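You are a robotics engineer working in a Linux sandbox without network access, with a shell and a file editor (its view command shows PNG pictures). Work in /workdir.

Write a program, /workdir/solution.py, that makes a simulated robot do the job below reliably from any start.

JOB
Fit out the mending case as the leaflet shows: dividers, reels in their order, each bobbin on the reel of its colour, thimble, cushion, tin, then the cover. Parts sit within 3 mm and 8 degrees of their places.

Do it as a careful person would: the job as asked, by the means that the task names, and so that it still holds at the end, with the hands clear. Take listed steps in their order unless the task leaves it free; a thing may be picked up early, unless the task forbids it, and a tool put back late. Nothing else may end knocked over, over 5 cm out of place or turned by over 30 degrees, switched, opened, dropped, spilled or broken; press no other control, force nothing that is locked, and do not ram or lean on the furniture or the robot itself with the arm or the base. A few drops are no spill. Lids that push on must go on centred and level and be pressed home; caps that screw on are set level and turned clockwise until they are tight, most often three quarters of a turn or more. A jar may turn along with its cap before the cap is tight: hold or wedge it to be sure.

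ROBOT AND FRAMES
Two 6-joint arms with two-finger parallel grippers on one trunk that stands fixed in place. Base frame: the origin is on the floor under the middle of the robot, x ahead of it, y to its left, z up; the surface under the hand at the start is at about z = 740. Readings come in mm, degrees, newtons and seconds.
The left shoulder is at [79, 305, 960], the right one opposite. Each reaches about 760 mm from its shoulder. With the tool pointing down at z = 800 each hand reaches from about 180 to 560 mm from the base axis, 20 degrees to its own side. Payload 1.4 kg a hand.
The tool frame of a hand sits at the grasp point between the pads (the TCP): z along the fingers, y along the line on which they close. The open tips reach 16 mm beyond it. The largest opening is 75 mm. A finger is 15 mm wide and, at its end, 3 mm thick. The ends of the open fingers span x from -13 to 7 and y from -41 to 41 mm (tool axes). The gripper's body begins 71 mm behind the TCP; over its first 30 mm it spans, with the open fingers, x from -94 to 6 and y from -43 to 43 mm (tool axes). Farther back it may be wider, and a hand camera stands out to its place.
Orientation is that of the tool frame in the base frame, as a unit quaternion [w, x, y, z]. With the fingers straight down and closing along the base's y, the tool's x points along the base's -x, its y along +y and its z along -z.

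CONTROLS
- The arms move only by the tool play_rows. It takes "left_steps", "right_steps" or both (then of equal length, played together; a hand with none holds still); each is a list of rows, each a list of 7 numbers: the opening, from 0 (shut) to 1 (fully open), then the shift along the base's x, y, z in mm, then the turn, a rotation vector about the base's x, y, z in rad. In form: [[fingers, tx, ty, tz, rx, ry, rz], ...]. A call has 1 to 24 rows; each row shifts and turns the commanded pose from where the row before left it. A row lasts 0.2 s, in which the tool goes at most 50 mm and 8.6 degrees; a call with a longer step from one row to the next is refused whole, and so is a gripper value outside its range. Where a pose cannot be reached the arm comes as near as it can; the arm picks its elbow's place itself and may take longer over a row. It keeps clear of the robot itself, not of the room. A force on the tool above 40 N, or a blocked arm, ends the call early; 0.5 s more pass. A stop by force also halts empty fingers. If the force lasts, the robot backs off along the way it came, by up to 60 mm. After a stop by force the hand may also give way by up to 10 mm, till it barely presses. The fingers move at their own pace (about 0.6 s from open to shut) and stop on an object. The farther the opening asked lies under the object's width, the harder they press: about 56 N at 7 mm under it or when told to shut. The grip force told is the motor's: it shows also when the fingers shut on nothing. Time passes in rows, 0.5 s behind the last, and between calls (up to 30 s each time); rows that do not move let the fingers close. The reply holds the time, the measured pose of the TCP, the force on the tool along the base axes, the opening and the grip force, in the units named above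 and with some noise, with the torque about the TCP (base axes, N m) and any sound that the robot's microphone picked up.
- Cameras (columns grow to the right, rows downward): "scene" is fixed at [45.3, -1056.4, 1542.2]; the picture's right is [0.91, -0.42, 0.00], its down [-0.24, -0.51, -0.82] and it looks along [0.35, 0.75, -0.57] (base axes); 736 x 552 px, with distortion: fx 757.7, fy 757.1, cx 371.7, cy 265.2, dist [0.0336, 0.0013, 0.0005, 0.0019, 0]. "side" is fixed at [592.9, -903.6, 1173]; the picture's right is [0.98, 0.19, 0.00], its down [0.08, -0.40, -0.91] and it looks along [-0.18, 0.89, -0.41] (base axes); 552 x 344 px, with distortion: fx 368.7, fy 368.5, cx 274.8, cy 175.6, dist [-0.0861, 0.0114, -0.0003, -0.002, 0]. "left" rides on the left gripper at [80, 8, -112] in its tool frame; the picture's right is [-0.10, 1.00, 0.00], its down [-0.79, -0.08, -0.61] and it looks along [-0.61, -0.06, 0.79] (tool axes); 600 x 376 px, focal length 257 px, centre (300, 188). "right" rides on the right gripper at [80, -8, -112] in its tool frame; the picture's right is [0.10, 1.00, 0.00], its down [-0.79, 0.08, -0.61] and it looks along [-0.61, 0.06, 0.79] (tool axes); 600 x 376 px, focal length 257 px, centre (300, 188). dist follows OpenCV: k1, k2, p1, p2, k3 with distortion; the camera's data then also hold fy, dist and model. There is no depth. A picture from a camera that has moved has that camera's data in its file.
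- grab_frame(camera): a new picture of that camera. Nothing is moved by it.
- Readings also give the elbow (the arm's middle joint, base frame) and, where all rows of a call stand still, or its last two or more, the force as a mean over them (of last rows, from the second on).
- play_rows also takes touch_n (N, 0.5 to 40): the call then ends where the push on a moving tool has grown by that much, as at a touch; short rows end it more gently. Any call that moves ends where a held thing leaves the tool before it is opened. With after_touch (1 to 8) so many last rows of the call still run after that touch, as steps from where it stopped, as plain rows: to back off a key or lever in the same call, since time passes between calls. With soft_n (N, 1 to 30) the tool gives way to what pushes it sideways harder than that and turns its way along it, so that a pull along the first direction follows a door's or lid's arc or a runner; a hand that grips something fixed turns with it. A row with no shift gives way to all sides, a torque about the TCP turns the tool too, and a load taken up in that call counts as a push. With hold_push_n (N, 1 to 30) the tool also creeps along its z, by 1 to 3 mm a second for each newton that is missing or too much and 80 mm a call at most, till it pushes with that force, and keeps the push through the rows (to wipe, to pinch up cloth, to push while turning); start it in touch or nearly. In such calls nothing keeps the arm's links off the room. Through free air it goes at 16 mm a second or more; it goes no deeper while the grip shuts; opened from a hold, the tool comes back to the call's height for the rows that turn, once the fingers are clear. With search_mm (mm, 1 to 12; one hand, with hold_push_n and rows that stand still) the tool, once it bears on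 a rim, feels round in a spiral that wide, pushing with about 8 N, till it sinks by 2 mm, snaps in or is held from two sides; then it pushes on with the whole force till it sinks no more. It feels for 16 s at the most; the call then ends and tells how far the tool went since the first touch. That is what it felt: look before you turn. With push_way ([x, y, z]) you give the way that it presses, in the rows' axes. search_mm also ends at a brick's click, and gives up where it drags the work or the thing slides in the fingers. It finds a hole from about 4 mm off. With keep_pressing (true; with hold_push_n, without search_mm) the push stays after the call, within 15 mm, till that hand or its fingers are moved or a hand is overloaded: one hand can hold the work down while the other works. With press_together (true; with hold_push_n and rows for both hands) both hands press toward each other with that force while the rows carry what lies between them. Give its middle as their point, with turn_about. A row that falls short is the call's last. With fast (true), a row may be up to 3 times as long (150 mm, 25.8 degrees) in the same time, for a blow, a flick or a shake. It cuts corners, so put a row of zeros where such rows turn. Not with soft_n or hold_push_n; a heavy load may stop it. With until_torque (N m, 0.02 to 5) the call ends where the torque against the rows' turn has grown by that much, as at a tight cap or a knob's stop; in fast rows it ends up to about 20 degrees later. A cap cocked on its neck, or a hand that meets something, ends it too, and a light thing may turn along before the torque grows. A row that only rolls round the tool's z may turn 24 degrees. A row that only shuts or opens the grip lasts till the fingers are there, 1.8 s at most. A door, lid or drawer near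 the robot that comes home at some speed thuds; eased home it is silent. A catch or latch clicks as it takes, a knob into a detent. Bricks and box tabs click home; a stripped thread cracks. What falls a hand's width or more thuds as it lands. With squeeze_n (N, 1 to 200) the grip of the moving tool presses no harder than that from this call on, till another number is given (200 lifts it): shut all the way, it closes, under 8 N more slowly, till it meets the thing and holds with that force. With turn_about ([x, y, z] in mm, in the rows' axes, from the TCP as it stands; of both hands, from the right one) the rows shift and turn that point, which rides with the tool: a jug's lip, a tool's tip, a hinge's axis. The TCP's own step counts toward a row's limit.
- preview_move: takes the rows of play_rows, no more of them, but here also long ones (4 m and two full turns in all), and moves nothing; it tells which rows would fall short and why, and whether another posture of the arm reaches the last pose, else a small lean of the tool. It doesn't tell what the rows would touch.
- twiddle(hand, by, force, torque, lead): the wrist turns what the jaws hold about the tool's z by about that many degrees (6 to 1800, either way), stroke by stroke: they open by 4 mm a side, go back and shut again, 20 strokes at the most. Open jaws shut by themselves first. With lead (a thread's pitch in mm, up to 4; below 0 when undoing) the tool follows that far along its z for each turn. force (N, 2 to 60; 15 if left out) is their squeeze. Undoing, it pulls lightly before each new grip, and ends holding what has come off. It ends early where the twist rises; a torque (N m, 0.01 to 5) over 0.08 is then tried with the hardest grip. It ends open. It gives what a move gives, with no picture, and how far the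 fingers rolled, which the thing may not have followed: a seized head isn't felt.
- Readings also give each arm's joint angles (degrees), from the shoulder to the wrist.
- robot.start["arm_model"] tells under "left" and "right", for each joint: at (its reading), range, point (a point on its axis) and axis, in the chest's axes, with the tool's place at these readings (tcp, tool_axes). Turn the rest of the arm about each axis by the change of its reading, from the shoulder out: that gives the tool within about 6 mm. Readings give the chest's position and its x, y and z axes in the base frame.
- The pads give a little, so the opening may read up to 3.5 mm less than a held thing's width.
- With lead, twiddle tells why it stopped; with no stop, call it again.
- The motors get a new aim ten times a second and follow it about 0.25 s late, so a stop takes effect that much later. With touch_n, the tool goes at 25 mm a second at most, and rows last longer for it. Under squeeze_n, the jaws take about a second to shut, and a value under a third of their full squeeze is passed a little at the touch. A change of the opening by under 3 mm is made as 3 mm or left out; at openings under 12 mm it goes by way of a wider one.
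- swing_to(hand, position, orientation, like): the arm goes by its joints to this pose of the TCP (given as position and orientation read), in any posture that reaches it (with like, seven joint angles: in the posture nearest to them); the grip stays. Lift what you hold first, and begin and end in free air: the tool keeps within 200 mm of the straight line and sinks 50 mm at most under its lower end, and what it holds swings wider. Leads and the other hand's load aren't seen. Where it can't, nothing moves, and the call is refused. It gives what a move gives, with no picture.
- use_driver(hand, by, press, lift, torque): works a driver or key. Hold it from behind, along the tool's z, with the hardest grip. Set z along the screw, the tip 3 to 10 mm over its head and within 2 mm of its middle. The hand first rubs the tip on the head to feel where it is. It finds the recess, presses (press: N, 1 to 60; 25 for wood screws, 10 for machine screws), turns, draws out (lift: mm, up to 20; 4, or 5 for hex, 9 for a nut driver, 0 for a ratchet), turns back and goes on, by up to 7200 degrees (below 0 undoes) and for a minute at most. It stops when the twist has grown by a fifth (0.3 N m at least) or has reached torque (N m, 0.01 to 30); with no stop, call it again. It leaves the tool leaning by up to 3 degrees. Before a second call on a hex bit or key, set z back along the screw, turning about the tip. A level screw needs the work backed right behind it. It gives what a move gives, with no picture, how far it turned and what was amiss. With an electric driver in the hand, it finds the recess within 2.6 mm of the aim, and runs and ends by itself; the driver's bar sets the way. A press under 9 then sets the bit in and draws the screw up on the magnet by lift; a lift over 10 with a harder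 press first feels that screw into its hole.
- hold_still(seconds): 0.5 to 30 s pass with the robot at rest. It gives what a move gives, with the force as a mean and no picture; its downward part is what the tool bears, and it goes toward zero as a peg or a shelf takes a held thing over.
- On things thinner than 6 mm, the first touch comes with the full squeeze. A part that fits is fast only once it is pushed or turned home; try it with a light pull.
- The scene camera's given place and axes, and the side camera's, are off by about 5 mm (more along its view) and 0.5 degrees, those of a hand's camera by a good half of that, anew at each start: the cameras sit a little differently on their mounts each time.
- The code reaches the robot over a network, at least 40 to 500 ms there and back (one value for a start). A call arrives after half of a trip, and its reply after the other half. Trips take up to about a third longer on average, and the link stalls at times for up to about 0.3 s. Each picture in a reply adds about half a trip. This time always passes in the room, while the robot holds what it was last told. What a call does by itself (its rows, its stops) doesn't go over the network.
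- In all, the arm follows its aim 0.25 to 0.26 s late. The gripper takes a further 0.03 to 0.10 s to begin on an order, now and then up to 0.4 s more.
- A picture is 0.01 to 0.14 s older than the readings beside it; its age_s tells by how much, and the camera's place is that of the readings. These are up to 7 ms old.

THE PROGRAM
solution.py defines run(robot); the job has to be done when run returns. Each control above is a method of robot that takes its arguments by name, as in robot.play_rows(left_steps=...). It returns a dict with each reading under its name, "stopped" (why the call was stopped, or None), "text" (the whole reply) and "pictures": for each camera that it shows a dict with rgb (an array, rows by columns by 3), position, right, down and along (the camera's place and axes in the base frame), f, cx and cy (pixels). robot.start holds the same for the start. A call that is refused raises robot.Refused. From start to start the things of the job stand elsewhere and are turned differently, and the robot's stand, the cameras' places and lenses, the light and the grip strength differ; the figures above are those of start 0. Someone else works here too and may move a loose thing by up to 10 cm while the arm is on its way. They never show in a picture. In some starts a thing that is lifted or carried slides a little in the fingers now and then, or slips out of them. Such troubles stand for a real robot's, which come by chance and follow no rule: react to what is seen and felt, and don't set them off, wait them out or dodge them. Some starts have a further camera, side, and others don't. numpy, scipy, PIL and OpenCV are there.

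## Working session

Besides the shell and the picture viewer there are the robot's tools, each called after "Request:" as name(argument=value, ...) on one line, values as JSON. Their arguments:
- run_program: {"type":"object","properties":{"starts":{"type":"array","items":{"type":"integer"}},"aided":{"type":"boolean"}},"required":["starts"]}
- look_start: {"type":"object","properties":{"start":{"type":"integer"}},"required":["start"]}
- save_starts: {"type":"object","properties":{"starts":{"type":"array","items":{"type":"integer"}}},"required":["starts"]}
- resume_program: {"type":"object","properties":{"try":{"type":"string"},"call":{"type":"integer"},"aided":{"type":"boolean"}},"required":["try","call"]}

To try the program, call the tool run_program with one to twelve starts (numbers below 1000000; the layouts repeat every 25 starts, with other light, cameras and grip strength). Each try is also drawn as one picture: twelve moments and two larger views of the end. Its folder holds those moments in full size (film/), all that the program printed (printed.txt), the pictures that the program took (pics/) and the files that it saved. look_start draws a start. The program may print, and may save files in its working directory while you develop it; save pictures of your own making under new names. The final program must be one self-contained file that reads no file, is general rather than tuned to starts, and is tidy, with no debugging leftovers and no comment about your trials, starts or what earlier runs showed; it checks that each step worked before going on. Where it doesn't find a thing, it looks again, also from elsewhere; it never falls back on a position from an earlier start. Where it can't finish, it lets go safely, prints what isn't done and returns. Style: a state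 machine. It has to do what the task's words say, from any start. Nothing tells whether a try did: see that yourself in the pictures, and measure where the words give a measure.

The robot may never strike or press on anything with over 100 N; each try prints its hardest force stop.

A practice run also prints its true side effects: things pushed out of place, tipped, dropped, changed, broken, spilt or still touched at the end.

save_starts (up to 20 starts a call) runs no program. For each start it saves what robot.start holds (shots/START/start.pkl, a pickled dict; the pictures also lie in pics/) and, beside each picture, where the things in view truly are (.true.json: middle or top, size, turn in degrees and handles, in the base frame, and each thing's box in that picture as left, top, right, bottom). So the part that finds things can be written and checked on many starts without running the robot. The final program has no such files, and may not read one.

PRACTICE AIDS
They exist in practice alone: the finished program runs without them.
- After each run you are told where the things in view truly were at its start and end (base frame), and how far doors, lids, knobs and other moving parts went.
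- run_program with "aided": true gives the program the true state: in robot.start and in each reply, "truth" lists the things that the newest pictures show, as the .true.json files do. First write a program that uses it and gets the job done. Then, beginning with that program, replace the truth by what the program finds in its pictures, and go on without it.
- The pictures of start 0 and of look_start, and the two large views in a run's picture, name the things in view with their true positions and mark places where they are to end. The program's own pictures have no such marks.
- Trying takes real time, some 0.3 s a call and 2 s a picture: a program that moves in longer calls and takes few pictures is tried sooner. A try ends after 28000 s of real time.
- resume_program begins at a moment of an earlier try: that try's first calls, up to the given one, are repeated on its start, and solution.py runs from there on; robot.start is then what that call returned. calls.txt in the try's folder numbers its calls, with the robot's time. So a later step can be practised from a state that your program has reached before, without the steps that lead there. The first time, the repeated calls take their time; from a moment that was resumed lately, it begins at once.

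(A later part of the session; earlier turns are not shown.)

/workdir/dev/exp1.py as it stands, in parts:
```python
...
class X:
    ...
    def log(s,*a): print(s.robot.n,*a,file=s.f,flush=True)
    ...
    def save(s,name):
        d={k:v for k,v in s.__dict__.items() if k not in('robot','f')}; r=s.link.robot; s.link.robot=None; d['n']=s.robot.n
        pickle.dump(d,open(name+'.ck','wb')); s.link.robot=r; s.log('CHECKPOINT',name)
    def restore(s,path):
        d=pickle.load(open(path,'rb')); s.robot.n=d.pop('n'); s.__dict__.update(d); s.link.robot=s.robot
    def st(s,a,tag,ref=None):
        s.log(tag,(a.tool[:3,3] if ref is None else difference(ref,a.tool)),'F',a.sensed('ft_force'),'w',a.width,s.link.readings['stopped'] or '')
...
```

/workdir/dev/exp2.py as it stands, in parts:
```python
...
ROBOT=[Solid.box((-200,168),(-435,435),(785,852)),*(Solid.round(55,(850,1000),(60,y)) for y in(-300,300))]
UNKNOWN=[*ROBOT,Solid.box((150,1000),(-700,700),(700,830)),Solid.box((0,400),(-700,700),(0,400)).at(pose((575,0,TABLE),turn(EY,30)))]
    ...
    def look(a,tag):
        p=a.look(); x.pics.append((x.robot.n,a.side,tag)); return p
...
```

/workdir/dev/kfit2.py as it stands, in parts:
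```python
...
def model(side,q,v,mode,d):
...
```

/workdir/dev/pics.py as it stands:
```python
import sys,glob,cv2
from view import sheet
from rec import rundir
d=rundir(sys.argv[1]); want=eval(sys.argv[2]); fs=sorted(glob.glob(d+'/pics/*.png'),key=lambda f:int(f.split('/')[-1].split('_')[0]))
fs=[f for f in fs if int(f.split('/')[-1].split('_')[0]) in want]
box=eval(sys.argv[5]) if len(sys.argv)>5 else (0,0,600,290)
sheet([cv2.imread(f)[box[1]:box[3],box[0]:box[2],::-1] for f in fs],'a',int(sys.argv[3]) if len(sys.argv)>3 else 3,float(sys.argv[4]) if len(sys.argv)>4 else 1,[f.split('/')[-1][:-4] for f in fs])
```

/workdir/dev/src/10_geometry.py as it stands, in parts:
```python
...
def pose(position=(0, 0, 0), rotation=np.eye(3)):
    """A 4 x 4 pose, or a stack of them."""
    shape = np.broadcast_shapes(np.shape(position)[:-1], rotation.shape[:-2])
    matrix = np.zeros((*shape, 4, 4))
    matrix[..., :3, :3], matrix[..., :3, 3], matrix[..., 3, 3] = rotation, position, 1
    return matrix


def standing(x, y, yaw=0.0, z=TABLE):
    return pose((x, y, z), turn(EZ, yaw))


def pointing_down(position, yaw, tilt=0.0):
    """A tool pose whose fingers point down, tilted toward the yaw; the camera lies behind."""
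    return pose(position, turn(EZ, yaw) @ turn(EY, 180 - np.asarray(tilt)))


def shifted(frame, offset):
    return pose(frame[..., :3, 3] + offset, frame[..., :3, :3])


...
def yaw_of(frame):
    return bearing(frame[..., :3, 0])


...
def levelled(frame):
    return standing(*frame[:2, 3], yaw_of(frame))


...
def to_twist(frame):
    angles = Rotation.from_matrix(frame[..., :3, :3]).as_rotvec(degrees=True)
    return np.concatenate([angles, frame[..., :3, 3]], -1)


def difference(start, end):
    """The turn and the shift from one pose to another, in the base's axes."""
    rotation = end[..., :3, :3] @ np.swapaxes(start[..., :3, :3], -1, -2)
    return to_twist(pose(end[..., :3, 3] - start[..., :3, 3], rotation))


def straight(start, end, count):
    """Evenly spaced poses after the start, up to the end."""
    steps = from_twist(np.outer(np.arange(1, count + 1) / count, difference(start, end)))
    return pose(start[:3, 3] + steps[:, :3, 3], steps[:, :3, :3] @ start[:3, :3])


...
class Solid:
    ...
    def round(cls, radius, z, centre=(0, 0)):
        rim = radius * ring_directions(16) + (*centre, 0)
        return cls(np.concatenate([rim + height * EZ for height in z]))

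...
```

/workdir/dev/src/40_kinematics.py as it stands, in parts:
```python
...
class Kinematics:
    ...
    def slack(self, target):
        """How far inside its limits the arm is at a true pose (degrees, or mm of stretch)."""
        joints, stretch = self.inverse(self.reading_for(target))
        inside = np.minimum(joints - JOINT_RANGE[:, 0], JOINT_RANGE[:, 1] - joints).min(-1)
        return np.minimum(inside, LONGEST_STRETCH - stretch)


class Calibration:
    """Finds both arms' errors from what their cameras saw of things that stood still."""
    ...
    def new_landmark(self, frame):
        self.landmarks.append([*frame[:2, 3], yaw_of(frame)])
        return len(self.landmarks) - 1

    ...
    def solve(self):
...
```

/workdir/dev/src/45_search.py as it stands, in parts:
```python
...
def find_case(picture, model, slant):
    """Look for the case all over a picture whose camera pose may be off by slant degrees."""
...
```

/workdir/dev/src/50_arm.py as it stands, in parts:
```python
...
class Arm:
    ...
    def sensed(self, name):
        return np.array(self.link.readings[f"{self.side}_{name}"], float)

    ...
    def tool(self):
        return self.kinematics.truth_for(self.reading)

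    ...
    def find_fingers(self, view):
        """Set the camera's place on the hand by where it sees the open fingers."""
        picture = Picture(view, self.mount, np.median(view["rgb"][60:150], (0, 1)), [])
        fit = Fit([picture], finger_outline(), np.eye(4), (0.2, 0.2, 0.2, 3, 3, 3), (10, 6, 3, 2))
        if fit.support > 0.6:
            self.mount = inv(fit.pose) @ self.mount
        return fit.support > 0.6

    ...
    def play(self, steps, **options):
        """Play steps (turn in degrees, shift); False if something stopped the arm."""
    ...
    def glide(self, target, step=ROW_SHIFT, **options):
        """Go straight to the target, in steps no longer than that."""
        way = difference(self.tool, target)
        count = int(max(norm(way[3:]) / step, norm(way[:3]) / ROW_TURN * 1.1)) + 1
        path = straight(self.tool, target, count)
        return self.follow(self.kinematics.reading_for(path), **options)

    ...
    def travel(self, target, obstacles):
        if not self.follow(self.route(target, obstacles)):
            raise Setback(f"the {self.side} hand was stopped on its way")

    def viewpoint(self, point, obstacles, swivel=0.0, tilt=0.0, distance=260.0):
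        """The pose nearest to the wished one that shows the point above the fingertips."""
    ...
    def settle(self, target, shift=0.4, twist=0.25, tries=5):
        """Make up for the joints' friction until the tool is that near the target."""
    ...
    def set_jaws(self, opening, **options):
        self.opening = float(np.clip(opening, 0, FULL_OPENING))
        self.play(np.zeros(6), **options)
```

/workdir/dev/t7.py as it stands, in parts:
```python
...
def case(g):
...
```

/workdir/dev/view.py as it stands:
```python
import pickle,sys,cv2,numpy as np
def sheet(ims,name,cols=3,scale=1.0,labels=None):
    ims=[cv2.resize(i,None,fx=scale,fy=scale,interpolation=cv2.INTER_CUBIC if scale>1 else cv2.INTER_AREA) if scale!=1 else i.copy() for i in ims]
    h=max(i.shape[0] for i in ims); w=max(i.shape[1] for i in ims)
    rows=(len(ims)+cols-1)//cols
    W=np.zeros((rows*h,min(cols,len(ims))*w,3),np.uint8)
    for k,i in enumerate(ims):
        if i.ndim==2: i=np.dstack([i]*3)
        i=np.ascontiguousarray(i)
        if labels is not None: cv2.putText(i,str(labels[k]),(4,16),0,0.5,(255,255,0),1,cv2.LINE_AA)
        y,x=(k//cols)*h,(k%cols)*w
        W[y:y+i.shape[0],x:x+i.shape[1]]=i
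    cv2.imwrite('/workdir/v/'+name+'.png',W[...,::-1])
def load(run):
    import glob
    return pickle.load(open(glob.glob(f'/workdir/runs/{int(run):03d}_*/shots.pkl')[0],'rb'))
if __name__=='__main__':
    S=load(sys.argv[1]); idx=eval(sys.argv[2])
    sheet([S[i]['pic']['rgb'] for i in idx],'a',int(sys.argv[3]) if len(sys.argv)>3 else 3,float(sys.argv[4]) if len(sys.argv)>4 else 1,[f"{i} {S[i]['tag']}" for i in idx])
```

```bash
cd /workdir/dev; cat > exp3.py <<'E'
from exp2 import *
class Y(X):
    def begin(x):
        robot=x.robot
        x.L,x.R=Arm(x.link,'left'),Arm(x.link,'right'); arms=(x.L,x.R); x.T=robot.start.get('truth')
        c=[t for t in x.T if t['name']=='mending case'][0]; x.c0=standing(*c['centre'][:2],c['yaw'])
        for a in arms: x.log(a.find_fingers(robot.start['pictures'][a.side]))
        x.cal=Calibration(list(arms)); x.case=None
        x.L.travel(x.L.rest,UNKNOWN)
        for a in(x.R,x.L):
            for k,view in enumerate([(0,10,340),(0,5,260),(55,0,260),(25,25,280),(-25,25,280),(-55,0,260),(0,30,380)]):
                a.travel(a.viewpoint((x.c0 if x.case is None else x.case)[:3,3],UNKNOWN,*view),UNKNOWN)
                p=a.look(); f=None
                if k>1:
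                    f=Fit([p],CASE,x.case,[1,1,1,5,5,4],(12,8,4,2))
                    if f.support<.7 or f.count<80: x.log('lost',f.support,f.count); f=None
                f=f or find_case(p,CASE,3 if k<2 else 1)
                if f is None: x.log(a.side,'none'); continue
                if x.case is None or norm(difference(x.case,f.pose)[3:5])>(40 if k==0 else 15): x.mark=x.cal.new_landmark(f.pose); x.log('new landmark',f.pose[:3,3],yaw_of(f.pose))
                x.cal.add(x.mark,a,p,f); x.cal.solve(); x.case=standing(*x.cal.landmarks[x.mark])
            a.travel(a.rest,UNKNOWN)
        x.c1=x.case
    def truth(s,name,k=0):
        t=[t for t in s.T if t['name']==name][k]
        return s.c1@inv(s.c0)@standing(*t['centre'][:2],t['yaw'],t['foot_top_z'][0])
    def seecase(x,a,p=None,others=()):
        p=p or a.look(); f=Fit([p],CASE,x.case,[1,1,2,5,5,3],(12,8,4,2),others)
        x.log('case',round(f.support,2),int(f.count),to_twist(inv(x.case)@f.pose)); return f
def run(robot):
    x=Y(robot); x.begin(); x.save('cal')
    if abs(x.c0[0,3]-453)<2: return
    a=x.R
    grip=pointing_down((-30,-67,16+FINGERTIP),90,15)
    P=x.case@grip; x.log('slack',a.kinematics.slack(P))
    a.set_jaws(30); a.travel(shifted(P,60*EZ),ROBOT); f=x.seecase(a); x.case=levelled(f.pose); P=x.case@grip
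    a.glide(shifted(P,25*EZ)); a.settle(shifted(P,25*EZ),1,.5); a.glide(P,10); a.settle(P,1,.5); x.st(a,'down',P); x.seecase(a)
    a.set_jaws(0); x.st(a,'shut',P); x.seecase(a)
    goal=standing(440,-5,-100)
    for q in straight(x.case,goal,3):
        a.glide(q@grip,15); x.st(a,'drag',q@grip); x.case=q; x.seecase(a)
    a.set_jaws(24); x.seecase(a); a.glide(shifted(a.tool,70*EZ)); x.seecase(a); a.travel(a.rest,ROBOT)
E
cat > ../solution.py <<'E'
import sys
sys.path.insert(0, '/workdir/dev')
from exp3 import run
E
python3 -c "import exp3"
```

```text
(no output)
```

Request:
run_program(starts=[22,24], aided=true)

```text
start 22: the program ran to its end; ended at 87 s after 78 calls; force stops 0; side effects: none; picture: runs/010_start22/film.png
truly, at the start (base frame, mm): mending case middle [525.0, 58.0, 771.0], turned -66.0 degrees; long divider middle [419.0, 372.0, 758.0], turned -80.0 degrees; short divider middle [301.0, 351.0, 758.0], turned -80.0 degrees; short divider middle [340.0, 358.0, 758.0], turned -80.0 degrees; short divider middle [380.0, 365.0, 758.0], turned -80.0 degrees; red cotton reel middle [355.0, -335.0, 759.0], turned 78.0 degrees; red bobbin middle [309.0, -270.0, 746.0], turned -34.0 degrees; blue cotton reel middle [605.0, -146.0, 759.0], turned -129.0 degrees; blue bobbin middle [318.0, -219.0, 746.0], turned 155.0 degrees; green cotton reel middle [567.0, -304.0, 759.0], turned -51.0 degrees; green bobbin middle [453.0, -208.0, 746.0], turned -157.0 degrees; black cotton reel middle [377.0, -201.0, 759.0], turned -80.0 degrees; black bobbin middle [551.0, -119.0, 746.0], turned -85.0 degrees; thimble middle [611.0, -209.0, 751.0], turned 52.0 degrees; pin cushion middle [353.0, 154.0, 760.0], turned -119.0 degrees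; button tin middle [466.0, -154.0, 763.0], turned 26.0 degrees
truly, at the end (base frame, mm): mending case middle [531.0, 120.0, 771.0], turned -66.0 degrees; long divider middle [419.0, 372.0, 758.0], turned -80.0 degrees; short divider middle [301.0, 351.0, 758.0], turned -80.0 degrees; short divider middle [340.0, 358.0, 758.0], turned -80.0 degrees; short divider middle [380.0, 365.0, 758.0], turned -80.0 degrees; red cotton reel middle [355.0, -335.0, 759.0], turned 78.0 degrees; red bobbin middle [309.0, -270.0, 746.0], turned -34.0 degrees; blue cotton reel middle [605.0, -146.0, 759.0], turned -129.0 degrees; blue bobbin middle [318.0, -219.0, 746.0], turned 155.0 degrees; green cotton reel middle [567.0, -304.0, 759.0], turned -51.0 degrees; green bobbin middle [453.0, -208.0, 746.0], turned -157.0 degrees; black cotton reel middle [377.0, -201.0, 759.0], turned -80.0 degrees; black bobbin middle [551.0, -119.0, 746.0], turned -85.0 degrees; thimble middle [611.0, -209.0, 751.0], turned 52.0 degrees; pin cushion middle [353.0, 154.0, 760.0], turned -119.0 degrees; button tin middle [466.0, -154.0, 763.0], turned 26.0 degrees

start 24: the program ran to its end; ended at 55 s after 45 calls; force stops 0; side effects: none; picture: runs/010_start24/film.png
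truly, at the start (base frame, mm): mending case middle [453.0, 32.0, 771.0], turned -84.0 degrees; long divider middle [413.0, 357.0, 758.0], turned -76.0 degrees; short divider middle [297.0, 329.0, 758.0], turned -76.0 degrees; short divider middle [336.0, 338.0, 758.0], turned -76.0 degrees; short divider middle [375.0, 348.0, 758.0], turned -76.0 degrees; red cotton reel middle [298.0, -37.0, 759.0], turned -16.0 degrees; red bobbin middle [288.0, -347.0, 746.0], turned -172.0 degrees; blue cotton reel middle [468.0, -378.0, 759.0], turned -1.0 degrees; blue bobbin middle [583.0, -292.0, 746.0], turned 10.0 degrees; green cotton reel middle [386.0, -249.0, 759.0], turned 42.0 degrees; green bobbin middle [320.0, -82.0, 746.0], turned -88.0 degrees; black cotton reel middle [258.0, 35.0, 759.0], turned 13.0 degrees; black bobbin middle [597.0, 83.0, 746.0], turned 81.0 degrees; thimble middle [345.0, -313.0, 751.0], turned -142.0 degrees; pin cushion middle [594.0, -109.0, 760.0], turned 165.0 degrees; button tin middle [472.0, -217.0, 763.0], turned 98.0 degrees
truly, at the end (base frame, mm): mending case middle [453.0, 32.0, 771.0], turned -84.0 degrees; long divider middle [413.0, 357.0, 758.0], turned -76.0 degrees; short divider middle [297.0, 329.0, 758.0], turned -76.0 degrees; short divider middle [336.0, 338.0, 758.0], turned -76.0 degrees; short divider middle [375.0, 348.0, 758.0], turned -76.0 degrees; red cotton reel middle [298.0, -37.0, 759.0], turned -16.0 degrees; red bobbin middle [288.0, -347.0, 746.0], turned -172.0 degrees; blue cotton reel middle [468.0, -378.0, 759.0], turned -1.0 degrees; blue bobbin middle [583.0, -292.0, 746.0], turned 10.0 degrees; green cotton reel middle [386.0, -249.0, 759.0], turned 42.0 degrees; green bobbin middle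 [320.0, -82.0, 746.0], turned -88.0 degrees; black cotton reel middle [258.0, 35.0, 759.0], turned 13.0 degrees; black bobbin middle [597.0, 83.0, 746.0], turned 81.0 degrees; thimble middle [345.0, -313.0, 751.0], turned -142.0 degrees; pin cushion middle [594.0, -109.0, 760.0], turned 165.0 degrees; button tin middle [472.0, -217.0, 763.0], turned 98.0 degrees
```

```bash
cd /workdir; cat runs/010_start22/log.txt; cat runs/010_start24/log.txt; tail -5 runs/010_start22/calls.txt | cut -c1-200
```

```text
0 True
0 True
4 new landmark [532.65  75.88 752.86] -64.52299091738774
45 CHECKPOINT cal
45 slack 18.32058447989249
49 case 0.07 23 [ 0.01 -0.01  0.38  0.46  0.73  0.59]
57 down [ 0.18 -0.21 -0.16  0.38 -0.21  0.77] F [ 6.2  5.8 -1.7] w 29.7 
59 case 0.06 12 [ 0.05  0.05  0.11 -0.86 -0.28  0.86]
60 shut [ 0.18 -0.21 -0.16  1.1   0.48  1.46] F [-0.1  1.4 -0.3] w 0.0 
62 case 0.06 14 [ 0.08  0.13 -0.34  1.53 -0.95 -1.32]
63 drag [-0.16  0.22  0.35 -1.03 -0.55 -1.09] F [ 3.6  3.8 -0.1] w 0.0 
65 case 0.05 11 [ 0.05  0.05  0.16  0.02 -2.2  -0.12]
66 drag [-0.11 -0.32 -0.21  0.55 -0.3   0.35] F [ 2.9  3.1 -1.1] w 0.0 
68 case 0.04 8 [-0.09  0.05  0.02 -0.65 -0.   -0.15]
69 drag [-0.13  0.14  0.11  1.28  0.82 -0.14] F [2.  1.9 0.3] w 0.0 
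71 case 0.05 11 [ 0.1  -0.18  0.04  1.56  0.    1.03]
74 case 0.05 12 [-0.03 -0.15 -0.    1.93  0.    0.57]
77 case 0.07 24 [-0.23  0.02  0.05  2.4  -1.95 -0.63]
0 True
0 True
4 new landmark [447.89  31.7  736.82] -81.4851838774108
45 CHECKPOINT cal
74 81.2 s grab_frame
75 82.3 s play_rows
76 83.4 s hold_still
77 83.5 s grab_frame
78 87.4 s play_rows
```

View /workdir/runs/010_start22/film.png

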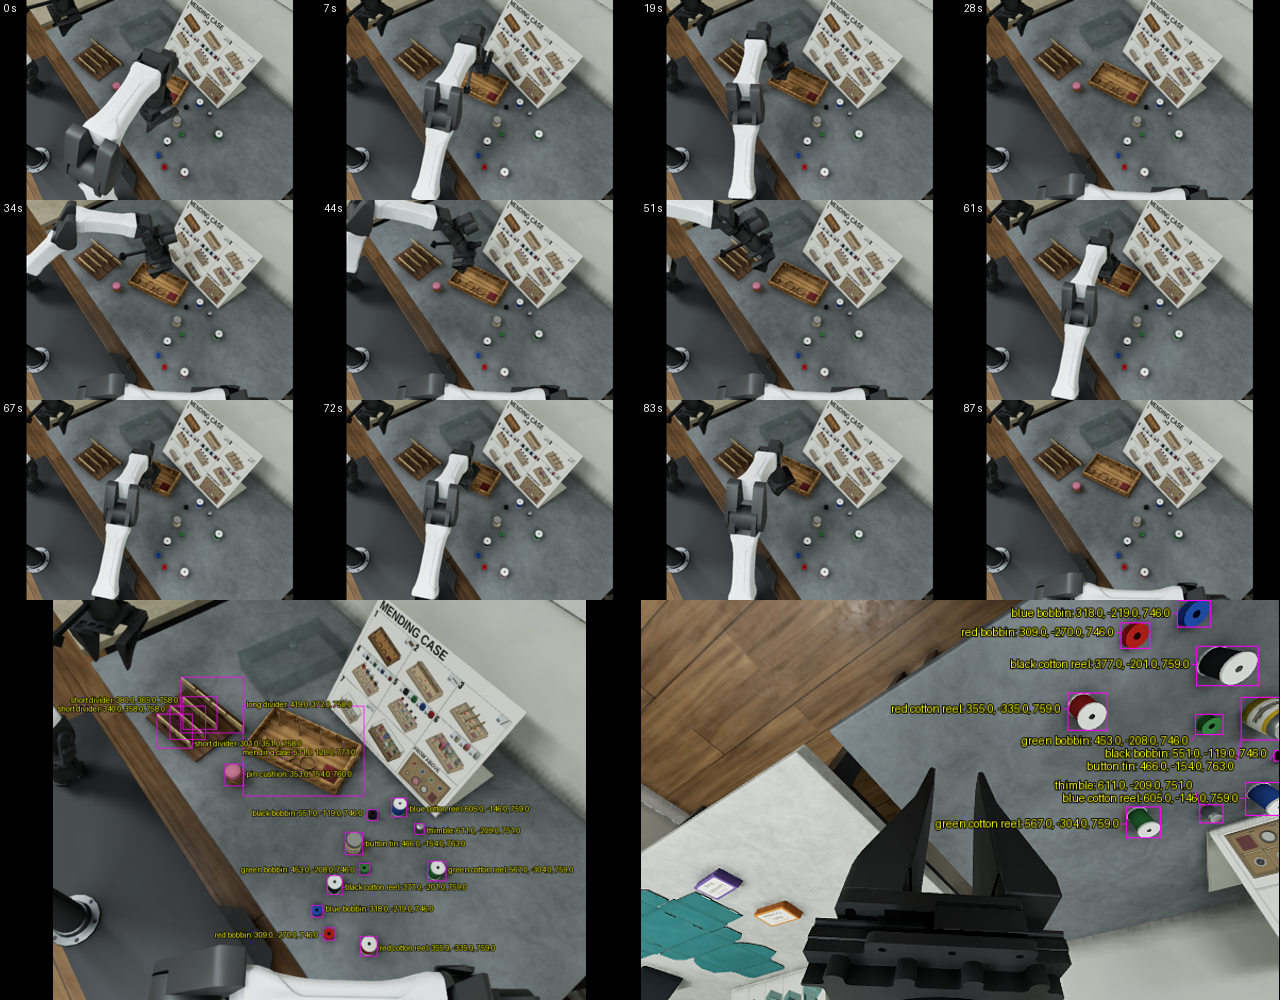

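```bash
cd /workdir/dev; python3 - <<'E'
s=open('exp3.py').read()
i=s.index('def run(robot)')
s=s[:i].replace("""        x.log('case',round""","""        if f.support<.6:
            g=find_case(p,CASE,1); x.log('refind',g and g.support); f=g or f
        x.log('case',round""")+'''def run(robot):
    x=Y(robot); x.restore('/workdir/runs/010_start24/cal.ck')
    a=x.R
    grip=pointing_down((30,-67,16+FINGERTIP),0,10)
    P=x.case@grip; x.log('slack',a.kinematics.slack(P))
    grip=max((pointing_down((30,-67,16+FINGERTIP),y,t) for y in(0,180) for t in(-15,0,15)),key=lambda g:a.kinematics.slack(x.case@g)); P=x.case@grip; x.log(grip,a.kinematics.slack(P))
    a.set_jaws(24); a.travel(shifted(P,60*EZ),ROBOT); f=x.seecase(a); x.case=levelled(f.pose); P=x.case@grip
    a.glide(shifted(P,25*EZ)); a.settle(shifted(P,25*EZ),1,.5);  f=x.seecase(a); x.case=levelled(f.pose); P=x.case@grip
    a.glide(P,10); a.settle(P,1,.5); x.st(a,'down',P); x.seecase(a)
    a.set_jaws(0); x.st(a,'shut',P); x.seecase(a)
    goal=standing(425,-32,-90)
    for q in straight(x.case,goal,3):
        a.glide(q@grip,15); x.st(a,'drag',q@grip); x.case=q; x.seecase(a)
    a.set_jaws(20); x.seecase(a); a.glide(shifted(a.tool,70*EZ)); x.case=levelled(x.seecase(a).pose); a.travel(a.rest,ROBOT); x.save('drag')
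'''
open('exp3.py','w').write(s)
E
python3 -c "import exp3"
```

```text
(no output)
```

Request:
resume_program(try="010_start24", call=45, aided=true)

```text
start 24: the program ran to its end; ended at 87 s after 34 calls; force stops 0; side effects: none; picture: runs/011_start24/film.png
truly, at the start (base frame, mm): mending case middle [453.0, 32.0, 771.0], turned -84.0 degrees; long divider middle [413.0, 357.0, 758.0], turned -76.0 degrees; short divider middle [297.0, 329.0, 758.0], turned -76.0 degrees; short divider middle [336.0, 338.0, 758.0], turned -76.0 degrees; short divider middle [375.0, 348.0, 758.0], turned -76.0 degrees; red cotton reel middle [298.0, -37.0, 759.0], turned -16.0 degrees; red bobbin middle [288.0, -347.0, 746.0], turned -172.0 degrees; blue cotton reel middle [468.0, -378.0, 759.0], turned -1.0 degrees; blue bobbin middle [583.0, -292.0, 746.0], turned 10.0 degrees; green cotton reel middle [386.0, -249.0, 759.0], turned 42.0 degrees; green bobbin middle [320.0, -82.0, 746.0], turned -88.0 degrees; black cotton reel middle [258.0, 35.0, 759.0], turned 13.0 degrees; black bobbin middle [597.0, 83.0, 746.0], turned 81.0 degrees; thimble middle [345.0, -313.0, 751.0], turned -142.0 degrees; pin cushion middle [594.0, -109.0, 760.0], turned 165.0 degrees; button tin middle [472.0, -217.0, 763.0], turned 98.0 degrees
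truly, at the end (base frame, mm): mending case middle [428.0, -32.0, 771.0], turned -91.0 degrees; long divider middle [413.0, 357.0, 758.0], turned -76.0 degrees; short divider middle [297.0, 329.0, 758.0], turned -76.0 degrees; short divider middle [336.0, 338.0, 758.0], turned -76.0 degrees; short divider middle [375.0, 348.0, 758.0], turned -76.0 degrees; red cotton reel middle [298.0, -37.0, 759.0], turned -16.0 degrees; red bobbin middle [288.0, -347.0, 746.0], turned -172.0 degrees; blue cotton reel middle [468.0, -378.0, 759.0], turned -1.0 degrees; blue bobbin middle [583.0, -292.0, 746.0], turned 10.0 degrees; green cotton reel middle [386.0, -249.0, 759.0], turned 42.0 degrees; green bobbin middle [320.0, -82.0, 746.0], turned -88.0 degrees; black cotton reel middle [258.0, 35.0, 759.0], turned 13.0 degrees; black bobbin middle [597.0, 83.0, 746.0], turned 81.0 degrees; thimble middle [345.0, -313.0, 751.0], turned -142.0 degrees; pin cushion middle [594.0, -109.0, 760.0], turned 165.0 degrees; button tin middle [472.0, -217.0, 763.0], turned 98.0 degrees
```

```bash
cd /workdir; cat runs/011_start24/log.txt
```

```text
45 slack -6.71150324141685
45 [[  0.97  -0.    -0.26  30.  ]
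 [ -0.    -1.     0.   -67.  ]
 [ -0.26   0.    -0.97  32.  ]
 [  0.     0.     0.     1.  ]] 46.67468068304278
49 case 0.88 282 [-0.21  0.1   0.03 -1.09  0.14 -0.07]
55 case 0.85 229 [-0.31  0.14  0.01 -0.77 -0.15  0.49]
58 down [-0.07 -0.06  0.24  0.    0.63  0.5 ] F [-0.5 -1.1  0.2] w 23.8 
60 case 0.81 183 [-0.17  0.2   0.12 -0.71 -0.87  0.12]
61 shut [-0.08  0.11  0.19 -0.49  0.43  0.48] F [ 0.5 -0.1  0.2] w 5.8 
63 case 0.85 153 [-0.22  0.16  0.23 -0.5  -0.48  0.11]
64 drag [ 0.73 -1.14  0.76  3.03  3.26  0.52] F [4.4 5.2 1.9] w 5.8 
66 case 0.81 147 [ 0.68  0.15  1.03 -3.9   3.14  1.1 ]
67 drag [ 1.09 -0.34  0.07  1.81  2.41  0.12] F [3.7 5.5 3.1] w 5.8 
69 case 0.83 151 [-0.17  0.01  0.33 -2.24  1.67 -0.41]
70 drag [ 1.08 -0.37 -0.07  1.58  5.85 -0.33] F [ 2.5  2.4 -0.9] w 5.8 
72 case 0.84 153 [-0.18 -0.29 -0.07 -5.42  1.63 -1.01]
75 refind 0.7992651596454925
75 case 0.8 147 [-0.27  0.12 -0.02 -7.09  2.14 -0.61]
78 case 0.89 285 [-0.3   0.23  0.07 -8.04  2.37  0.6 ]
79 CHECKPOINT drag
```

```bash
cd /workdir/dev
cat > exp4.py <<'E'
from exp3 import *
def hold(x,a,model,grip,spread,p):
    f=Fit([p],model,a.tool@inv(grip),spread,(4,2,2)); x.log('held',round(f.support,2),int(f.count),to_twist(grip@inv(a.tool)@f.pose)); return f
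def run(robot):
    x=Y(robot); x.restore('/workdir/runs/011_start24/drag.ck')
    a=x.L; D=x.truth('long divider'); grip=pointing_down((0,0,8+FINGERTIP),0,15)
    a.set_jaws(24); a.travel(shifted(D@grip,70*EZ),ROBOT)
    for h in(25,0):
        p=a.look(); f=Fit([p],LONG_DIVIDER,D,[.3,.3,3,5,5,1],(10,6,3,2)); x.log('div',f.support,f.count,to_twist(inv(D)@f.pose)); D=f.pose
        P=shifted(D@grip,h*EZ); a.glide(P,20); a.settle(P,.7,.3); x.st(a,'at',P)
    p=a.look(); hold(x,a,LONG_DIVIDER,grip,[.3,1,1,3,2,1],p)
    a.set_jaws(0); x.st(a,'shut',P); p=a.look(); hold(x,a,LONG_DIVIDER,grip,[.3,1,1,3,2,1],p)
    a.glide(shifted(P,30*EZ),10); x.st(a,'up'); a.glide(shifted(P,80*EZ)); p=a.look(); f=hold(x,a,LONG_DIVIDER,grip,[.3,1,1,3,2,1],p)
    G=x.case@pose((0,0,FLOOR))@grip; x.log('slack',a.kinematics.slack(G))
    a.travel(shifted(G,80*EZ),ROBOT); p=a.look(); x.case=x.seecase(a,p).pose
    G=x.case@pose((0,0,FLOOR))@grip; a.glide(shifted(G,32*EZ),15); a.settle(shifted(G,32*EZ)); p=a.look(); x.case=x.seecase(a,p).pose;  f=hold(x,a,LONG_DIVIDER,grip,[.3,1,1,3,2,1],p)
    x.R.set_jaws(75); x.R.travel(pointing_down((410,-215,810),80,35),ROBOT); x.R.look()
    x.grip=grip; x.save('over')
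E
sed -i 's/exp3/exp4/' ../solution.py; python3 -c "import exp4"
```

```text
(no output)
```

Request:
resume_program(try="011_start24", call=79, aided=true)

```text
start 24: the program ran to its end; ended at 125 s after 39 calls; force stops 0; side effects: mc long is still touched; picture: runs/012_start24/film.png
truly, at the start (base frame, mm): mending case middle [453.0, 32.0, 771.0], turned -84.0 degrees; long divider middle [413.0, 357.0, 758.0], turned -76.0 degrees; short divider middle [297.0, 329.0, 758.0], turned -76.0 degrees; short divider middle [336.0, 338.0, 758.0], turned -76.0 degrees; short divider middle [375.0, 348.0, 758.0], turned -76.0 degrees; red cotton reel middle [298.0, -37.0, 759.0], turned -16.0 degrees; red bobbin middle [288.0, -347.0, 746.0], turned -172.0 degrees; blue cotton reel middle [468.0, -378.0, 759.0], turned -1.0 degrees; blue bobbin middle [583.0, -292.0, 746.0], turned 10.0 degrees; green cotton reel middle [386.0, -249.0, 759.0], turned 42.0 degrees; green bobbin middle [320.0, -82.0, 746.0], turned -88.0 degrees; black cotton reel middle [258.0, 35.0, 759.0], turned 13.0 degrees; black bobbin middle [597.0, 83.0, 746.0], turned 81.0 degrees; thimble middle [345.0, -313.0, 751.0], turned -142.0 degrees; pin cushion middle [594.0, -109.0, 760.0], turned 165.0 degrees; button tin middle [472.0, -217.0, 763.0], turned 98.0 degrees
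truly, at the end (base frame, mm): mending case middle [428.0, -32.0, 771.0], turned -91.0 degrees; long divider middle [428.0, -30.0, 794.0], turned -91.0 degrees; short divider middle [297.0, 329.0, 758.0], turned -77.0 degrees; short divider middle [336.0, 338.0, 758.0], turned -77.0 degrees; short divider middle [375.0, 348.0, 758.0], turned -77.0 degrees; red cotton reel middle [298.0, -37.0, 759.0], turned -16.0 degrees; red bobbin middle [288.0, -347.0, 746.0], turned -172.0 degrees; blue cotton reel middle [468.0, -378.0, 759.0], turned -1.0 degrees; blue bobbin middle [583.0, -292.0, 746.0], turned 10.0 degrees; green cotton reel middle [386.0, -249.0, 759.0], turned 42.0 degrees; green bobbin middle [320.0, -82.0, 746.0], turned -88.0 degrees; black cotton reel middle [258.0, 35.0, 759.0], turned 13.0 degrees; black bobbin middle [597.0, 83.0, 746.0], turned 81.0 degrees; thimble middle [345.0, -313.0, 751.0], turned -142.0 degrees; pin cushion middle [594.0, -109.0, 760.0], turned 165.0 degrees; button tin middle [472.0, -217.0, 763.0], turned 98.0 degrees
```

```bash
cd /workdir; cat runs/012_start24/log.txt; ls runs/012_start24/pics | grep png | tr '\n' ' '
```

```text
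83 div 0.9819620941005662 108.87761579146492 [-0.   -0.01 -0.4  -0.83  0.09  0.16]
89 at [ 0.38  0.11 -0.14 -0.65 -0.91 -0.5 ] F [-1.2  0.8 -0.9] w 24.1 
91 div 0.9641052471583091 107.43690047516094 [ 0.   -0.05 -0.09  0.49 -0.13  0.14]
94 at [-0.12 -0.16  0.08  0.67  0.07 -0.02] F [-2.2 -1.1  0.2] w 24.1 
96 held 0.94 89 [ 0.02 -0.24  0.22 -0.89 -1.   -0.68]
97 shut [-0.21  0.47 -0.01  0.78  0.18 -0.71] F [ 0.4 -0.4  0.3] w 3.2 
99 held 0.98 45 [ 0.01 -0.36  0.08 -0.61 -0.19 -0.4 ]
100 up [405.08 363.07 799.51] F [ 1.6 -0.8 -1.7] w 3.2 
103 held 1.0 46 [ 0.01 -0.36  0.14 -0.51 -0.13 -0.42]
103 slack 38.441457908486
106 case 0.95 290 [ 0.15  0.1  -0.05  1.09 -0.14 -0.2 ]
114 case 0.9 245 [-0.29 -0.11 -0.04  0.46 -0.41 -0.03]
114 held 0.98 45 [ 0.01 -0.35  0.14 -0.54 -0.11 -0.44]
118 CHECKPOINT over
101_left.png 110_left.png 115_left.png 119_left.png 123_left.png 127_left.png 136_left.png 141_right.png 
```

```bash
cd /workdir/dev; python3 pics.py 12 "(119,123,136,141)" 2 1.3 "(0,0,600,376)"
```

```text
(no output)
```

View /workdir/v/a.png

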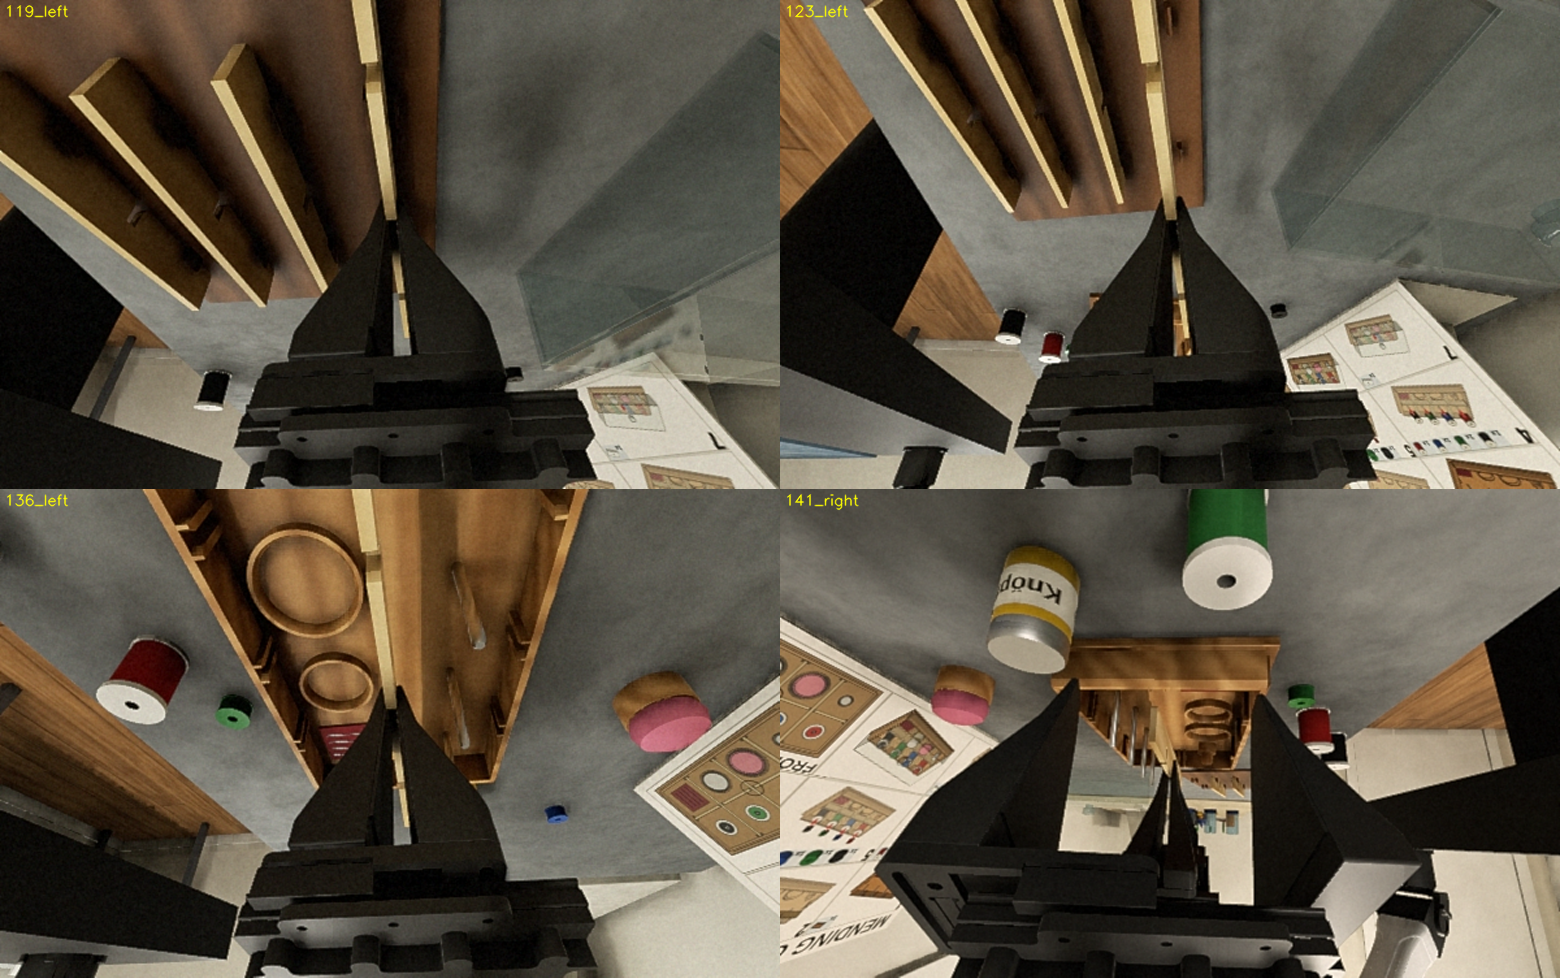

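```bash
cd /workdir/dev; cat > exp5.py <<'E'
from exp4 import *
def rel(x,a,model,seat,tag):
    p=a.look(); c=Fit([p],CASE,x.case,[1,1,2,5,5,3],(8,4,2),[s.at(a.tool@inv(x.grip)) for s in model.solids]); 
    h=Fit([p],model,a.tool@inv(x.grip),[.3,1,1,3,2,1],(4,2,2)); x.case=c.pose
    x.log(tag,round(c.support,2),round(h.support,2),'rel',to_twist(inv(c.pose@seat)@h.pose),'inhand',to_twist(x.grip@inv(a.tool)@h.pose),'F',a.sensed('ft_force'))
    return c.pose,h.pose
def run(robot):
    x=Y(robot); x.restore('/workdir/runs/012_start24/over.ck')
    a=x.L; seat=pose((0,0,FLOOR))
    for dx in(0,.8,-.8,1.5,-1.5,0):
        c,h=rel(x,a,LONG_DIVIDER,seat,f'--- {dx}')
        G=c@seat@pose((dx,0,27))@inv(h)@a.tool; a.glide(G,10); a.settle(G)
        c,h=rel(x,a,LONG_DIVIDER,seat,'hover'); T=a.tool
        a.play([[0,0,0,0,0,-2]]*4+[[0]*6]); x.st(a,'down8',T)
        c,h=rel(x,a,LONG_DIVIDER,seat,'low')
        a.glide(shifted(T,3*EZ),4)
    c,h=rel(x,a,LONG_DIVIDER,seat,'final')
    G=c@seat@pose((0,0,27))@inv(h)@a.tool; a.glide(G,10); a.settle(G); T=a.tool
    for k in range(4):
        a.play([[0,0,0,0,0,-2.5]]*3+[[0]*6]); x.st(a,'down',T); rel(x,a,LONG_DIVIDER,seat,'low')
    a.set_jaws(14); rel(x,a,LONG_DIVIDER,seat,'open'); a.glide(shifted(a.tool,60*EZ),20); x.seecase(a); x.R.look(); x.save('long')
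E
sed -i 's/exp4/exp5/' ../solution.py; python3 -c "import exp5"
```

```text
(no output)
```

Request:
resume_program(try="012_start24", call=118)

```text
start 24: the program ran to its end; ended at 212 s after 109 calls; force stops 0; side effects: none; picture: runs/013_start24/film.png
truly, at the start (base frame, mm): mending case middle [453.0, 32.0, 771.0], turned -84.0 degrees; long divider middle [413.0, 357.0, 758.0], turned -76.0 degrees; short divider middle [297.0, 329.0, 758.0], turned -76.0 degrees; short divider middle [336.0, 338.0, 758.0], turned -76.0 degrees; short divider middle [375.0, 348.0, 758.0], turned -76.0 degrees; red cotton reel middle [298.0, -37.0, 759.0], turned -16.0 degrees; red bobbin middle [288.0, -347.0, 746.0], turned -172.0 degrees; blue cotton reel middle [468.0, -378.0, 759.0], turned -1.0 degrees; blue bobbin middle [583.0, -292.0, 746.0], turned 10.0 degrees; green cotton reel middle [386.0, -249.0, 759.0], turned 42.0 degrees; green bobbin middle [320.0, -82.0, 746.0], turned -88.0 degrees; black cotton reel middle [258.0, 35.0, 759.0], turned 13.0 degrees; black bobbin middle [597.0, 83.0, 746.0], turned 81.0 degrees; thimble middle [345.0, -313.0, 751.0], turned -142.0 degrees; pin cushion middle [594.0, -109.0, 760.0], turned 165.0 degrees; button tin middle [472.0, -217.0, 763.0], turned 98.0 degrees
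truly, at the end (base frame, mm): mending case middle [428.0, -32.0, 771.0], turned -91.0 degrees; long divider middle [428.0, -32.0, 760.0], turned -91.0 degrees; short divider middle [297.0, 329.0, 758.0], turned -77.0 degrees; short divider middle [336.0, 338.0, 758.0], turned -77.0 degrees; short divider middle [375.0, 348.0, 758.0], turned -77.0 degrees; red cotton reel middle [298.0, -37.0, 759.0], turned -16.0 degrees; blue cotton reel middle [468.0, -378.0, 759.0], turned -1.0 degrees; blue bobbin middle [583.0, -292.0, 746.0], turned 10.0 degrees; green cotton reel middle [386.0, -249.0, 759.0], turned 42.0 degrees; green bobbin middle [320.0, -82.0, 746.0], turned -88.0 degrees; black cotton reel middle [258.0, 35.0, 759.0], turned 13.0 degrees; black bobbin middle [597.0, 83.0, 746.0], turned 81.0 degrees; pin cushion middle [594.0, -109.0, 760.0], turned 165.0 degrees; button tin middle [472.0, -217.0, 763.0], turned 98.0 degrees; case cover middle [643.0, 347.0, 782.0], turned 175.0 degrees; leaflet middle [768.0, -50.0, 873.0], turned -98.0 degrees
```

```bash
cd /workdir; cat runs/013_start24/log.txt | sed 's/  */ /g'; ls runs/013_start24/pics | grep png | tr '\n' ' '
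```

```text
120 --- 0 0.92 0.98 rel [ 0.41 -0.33 0.11 -0.69 0.46 32.79] inhand [ 0.01 -0.35 0.09 -0.52 -0.14 -0.44] F [-1.2 0.6 0.3]
125 hover 0.9 0.96 rel [ 0.05 0.09 0.23 -0.75 0.47 26.91] inhand [ 0.01 -0.36 0.12 -0.55 -0.13 -0.45] F [-1.2 -0.5 -0.5]
126 down8 [-0.16 0. 0. 0.52 -0.05 -6.35] F [-0.6 1.4 0.6] w 3.2 
128 low 0.88 1.0 rel [ 0.07 -0. 0.1 -0.07 0.52 21.07] inhand [ 0.01 -0.35 0.12 -0.49 -0.1 -0.44] F [-1. 0.5 0.5]
131 --- 0.8 0.9 0.98 rel [-0.01 -0.08 0.1 0.14 0.64 25.75] inhand [ 0.01 -0.35 0.09 -0.47 -0.12 -0.44] F [ 2.8 -2. -0.7]
139 hover 0.92 0.98 rel [ 0.5 -0.09 0.38 1.52 1.08 29.77] inhand [ 0.01 -0.35 0.11 -0.52 -0.12 -0.44] F [-1.3 1.2 0.5]
140 down8 [ 0.08 0.06 -0.17 -0.45 -0.15 -6.51] F [ 0.7 -0.4 1.2] w 3.2 
142 low 0.89 1.0 rel [ 0.35 0.04 0.43 1.33 0.87 23.09] inhand [ 0. -0.35 0.15 -0.53 -0.1 -0.44] F [0.6 0.5 1. ]
145 --- -0.8 0.88 1.0 rel [ 0.27 0.13 0.38 1.36 0.73 29.03] inhand [ 0.01 -0.36 0.14 -0.51 -0.12 -0.46] F [-0.3 -0.2 -1.1]
153 hover 0.9 0.98 rel [-0.06 0.12 0.17 -2.22 0.09 26.97] inhand [ 0.01 -0.35 0.14 -0.5 -0.13 -0.45] F [ 1.2 -0.2 -0.3]
154 down8 [-0.01 -0.31 0.12 1.03 -0.03 -6.26] F [ 1.7 -0.2 2.8] w 3.2 
156 low 0.91 0.98 rel [ 0.28 0.09 0.28 -1.69 1.09 21.43] inhand [ 0.01 -0.35 0.17 -0.52 -0.1 -0.44] F [ 0.6 -1.5 1.6]
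159 --- 1.5 0.9 0.98 rel [ 0.3 -0.3 0.14 -0.34 0.41 29.47] inhand [ 0.01 -0.35 0.11 -0.55 -0.13 -0.42] F [-2.9 1.4 0.5]
167 hover 0.91 0.98 rel [ 0.12 -0.06 0.01 0.62 -0.05 26.63] inhand [ 0.01 -0.36 0.11 -0.54 -0.14 -0.44] F [ 1.8 -1.2 0.3]
168 down8 [-0.17 0.01 0.08 0.33 -0.15 -6.25] F [ 0.2 -0.1 0.3] w 3.2 
170 low 0.89 0.96 rel [ 0.24 -0.18 0.02 1.1 0.51 21.32] inhand [ 0.01 -0.35 0.12 -0.49 -0.13 -0.44] F [0.3 0.7 0.4]
173 --- -1.5 0.9 0.96 rel [ 0.14 -0.17 0. 1.89 1.44 28.82] inhand [ 0.01 -0.35 0.1 -0.57 -0.13 -0.43] F [-1.4 1.9 -0.3]
181 hover 0.9 0.98 rel [ 0.03 0.07 -0.04 -2.18 -1.46 25.91] inhand [ 0.01 -0.33 0.03 -0.61 -0.17 -0.39] F [ 2.5 -1.4 -0.4]
182 down8 [-0.01 -0.15 0.1 0.4 0.94 -5.13] F [ 1.8 -1.9 1.4] w 3.2 
184 low 0.88 0.98 rel [ 0.19 0. 0.07 -2.15 -1.08 21.38] inhand [ 0.01 -0.35 0.16 -0.51 -0.11 -0.43] F [ 0.5 -1.4 2.6]
187 --- 0 0.9 0.93 rel [-0.09 -0.08 -0.12 -1.29 -2.07 25.78] inhand [ 0.01 -0.32 0.02 -0.59 -0.16 -0.38] F [-0.4 0. 0.3]
195 hover 0.9 0.96 rel [-0.08 0.4 0.08 -1.77 -0.2 26.35] inhand [ 0.01 -0.35 0.1 -0.48 -0.15 -0.43] F [ 0.6 -1.7 0.1]
196 down8 [-0.09 -0.07 0.09 0.43 0.06 -6.55] F [0.9 0. 2. ] w 3.2 
198 low 0.88 0.98 rel [-0.08 0.36 0.16 -1.66 0.26 20.66] inhand [ 0.01 -0.35 0.16 -0.53 -0.12 -0.42] F [ 0.1 -0.2 2.6]
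201 final 0.91 1.0 rel [-0.16 0.43 0.08 -1.41 0.37 26.27] inhand [ 0.01 -0.34 0.09 -0.44 -0.15 -0.44] F [-0.7 0.1 -0.7]
208 down [ 0.16 0.16 -0.02 0.04 0.06 -7.69] F [-3. 2.4 0. ] w 3.2 
210 low 0.9 1.0 rel [-0.18 -0.06 0.03 0.7 0.72 21.51] inhand [ 0.01 -0.35 0.11 -0.46 -0.12 -0.44] F [-1.8 1.4 0. ]
211 down [ 0.08 0.24 -0.03 -0.5 -0.39 -14.43] F [-1.9 2.1 -0.2] w 3.2 
213 low 0.84 0.98 rel [-0.27 -0.07 0.01 1.09 0.24 14.61] inhand [ 0.01 -0.34 0.14 -0.38 -0.14 -0.42] F [-2.5 1.6 0.4]
214 down [ 0.24 0.38 -0.21 -0.45 -0.92 -21.73] F [-0.6 0.6 0.6] w 3.2 
216 low 0.81 0.98 rel [-0.41 0.1 -0.05 1.48 0.21 7.38] inhand [ 0.01 -0.33 0.15 -0.38 -0.14 -0.41] F [-0.6 -0.5 0.8]
217 down [ 0.16 0.3 -0.2 -0.8 -1.16 -28.59] F [-2.1 3. 2. ] w 3.2 
219 low 0.77 1.0 rel [-0.42 0.16 -0.12 1.29 0.19 0.59] inhand [ 0.01 -0.33 0.11 -0.37 -0.18 -0.42] F [-1.9 2.7 2.1]
222 open 0.78 0.3 rel [-0.3 0.42 -0.71 1.45 0.47 0.05] inhand [ 0.01 0.17 -0.46 -1.01 -0.56 -0.21] F [ 0.5 -0.5 0.5]
225 case 0.95 277 [ 0.19 -0.02 -0.04 0.1 0.62 0.79]
227 CHECKPOINT long
142_right.png 144_left.png 149_left.png 153_left.png 156_left.png 165_left.png 168_left.png 171_left.png 180_left.png 184_left.png 187_left.png 196_left.png 199_left.png 202_left.png 211_left.png 214_left.png 217_left.png 226_left.png 229_left.png 232_left.png 242_left.png 245_left.png 249_left.png 252_left.png 255_left.png 258_left.png 260_right.png 
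```

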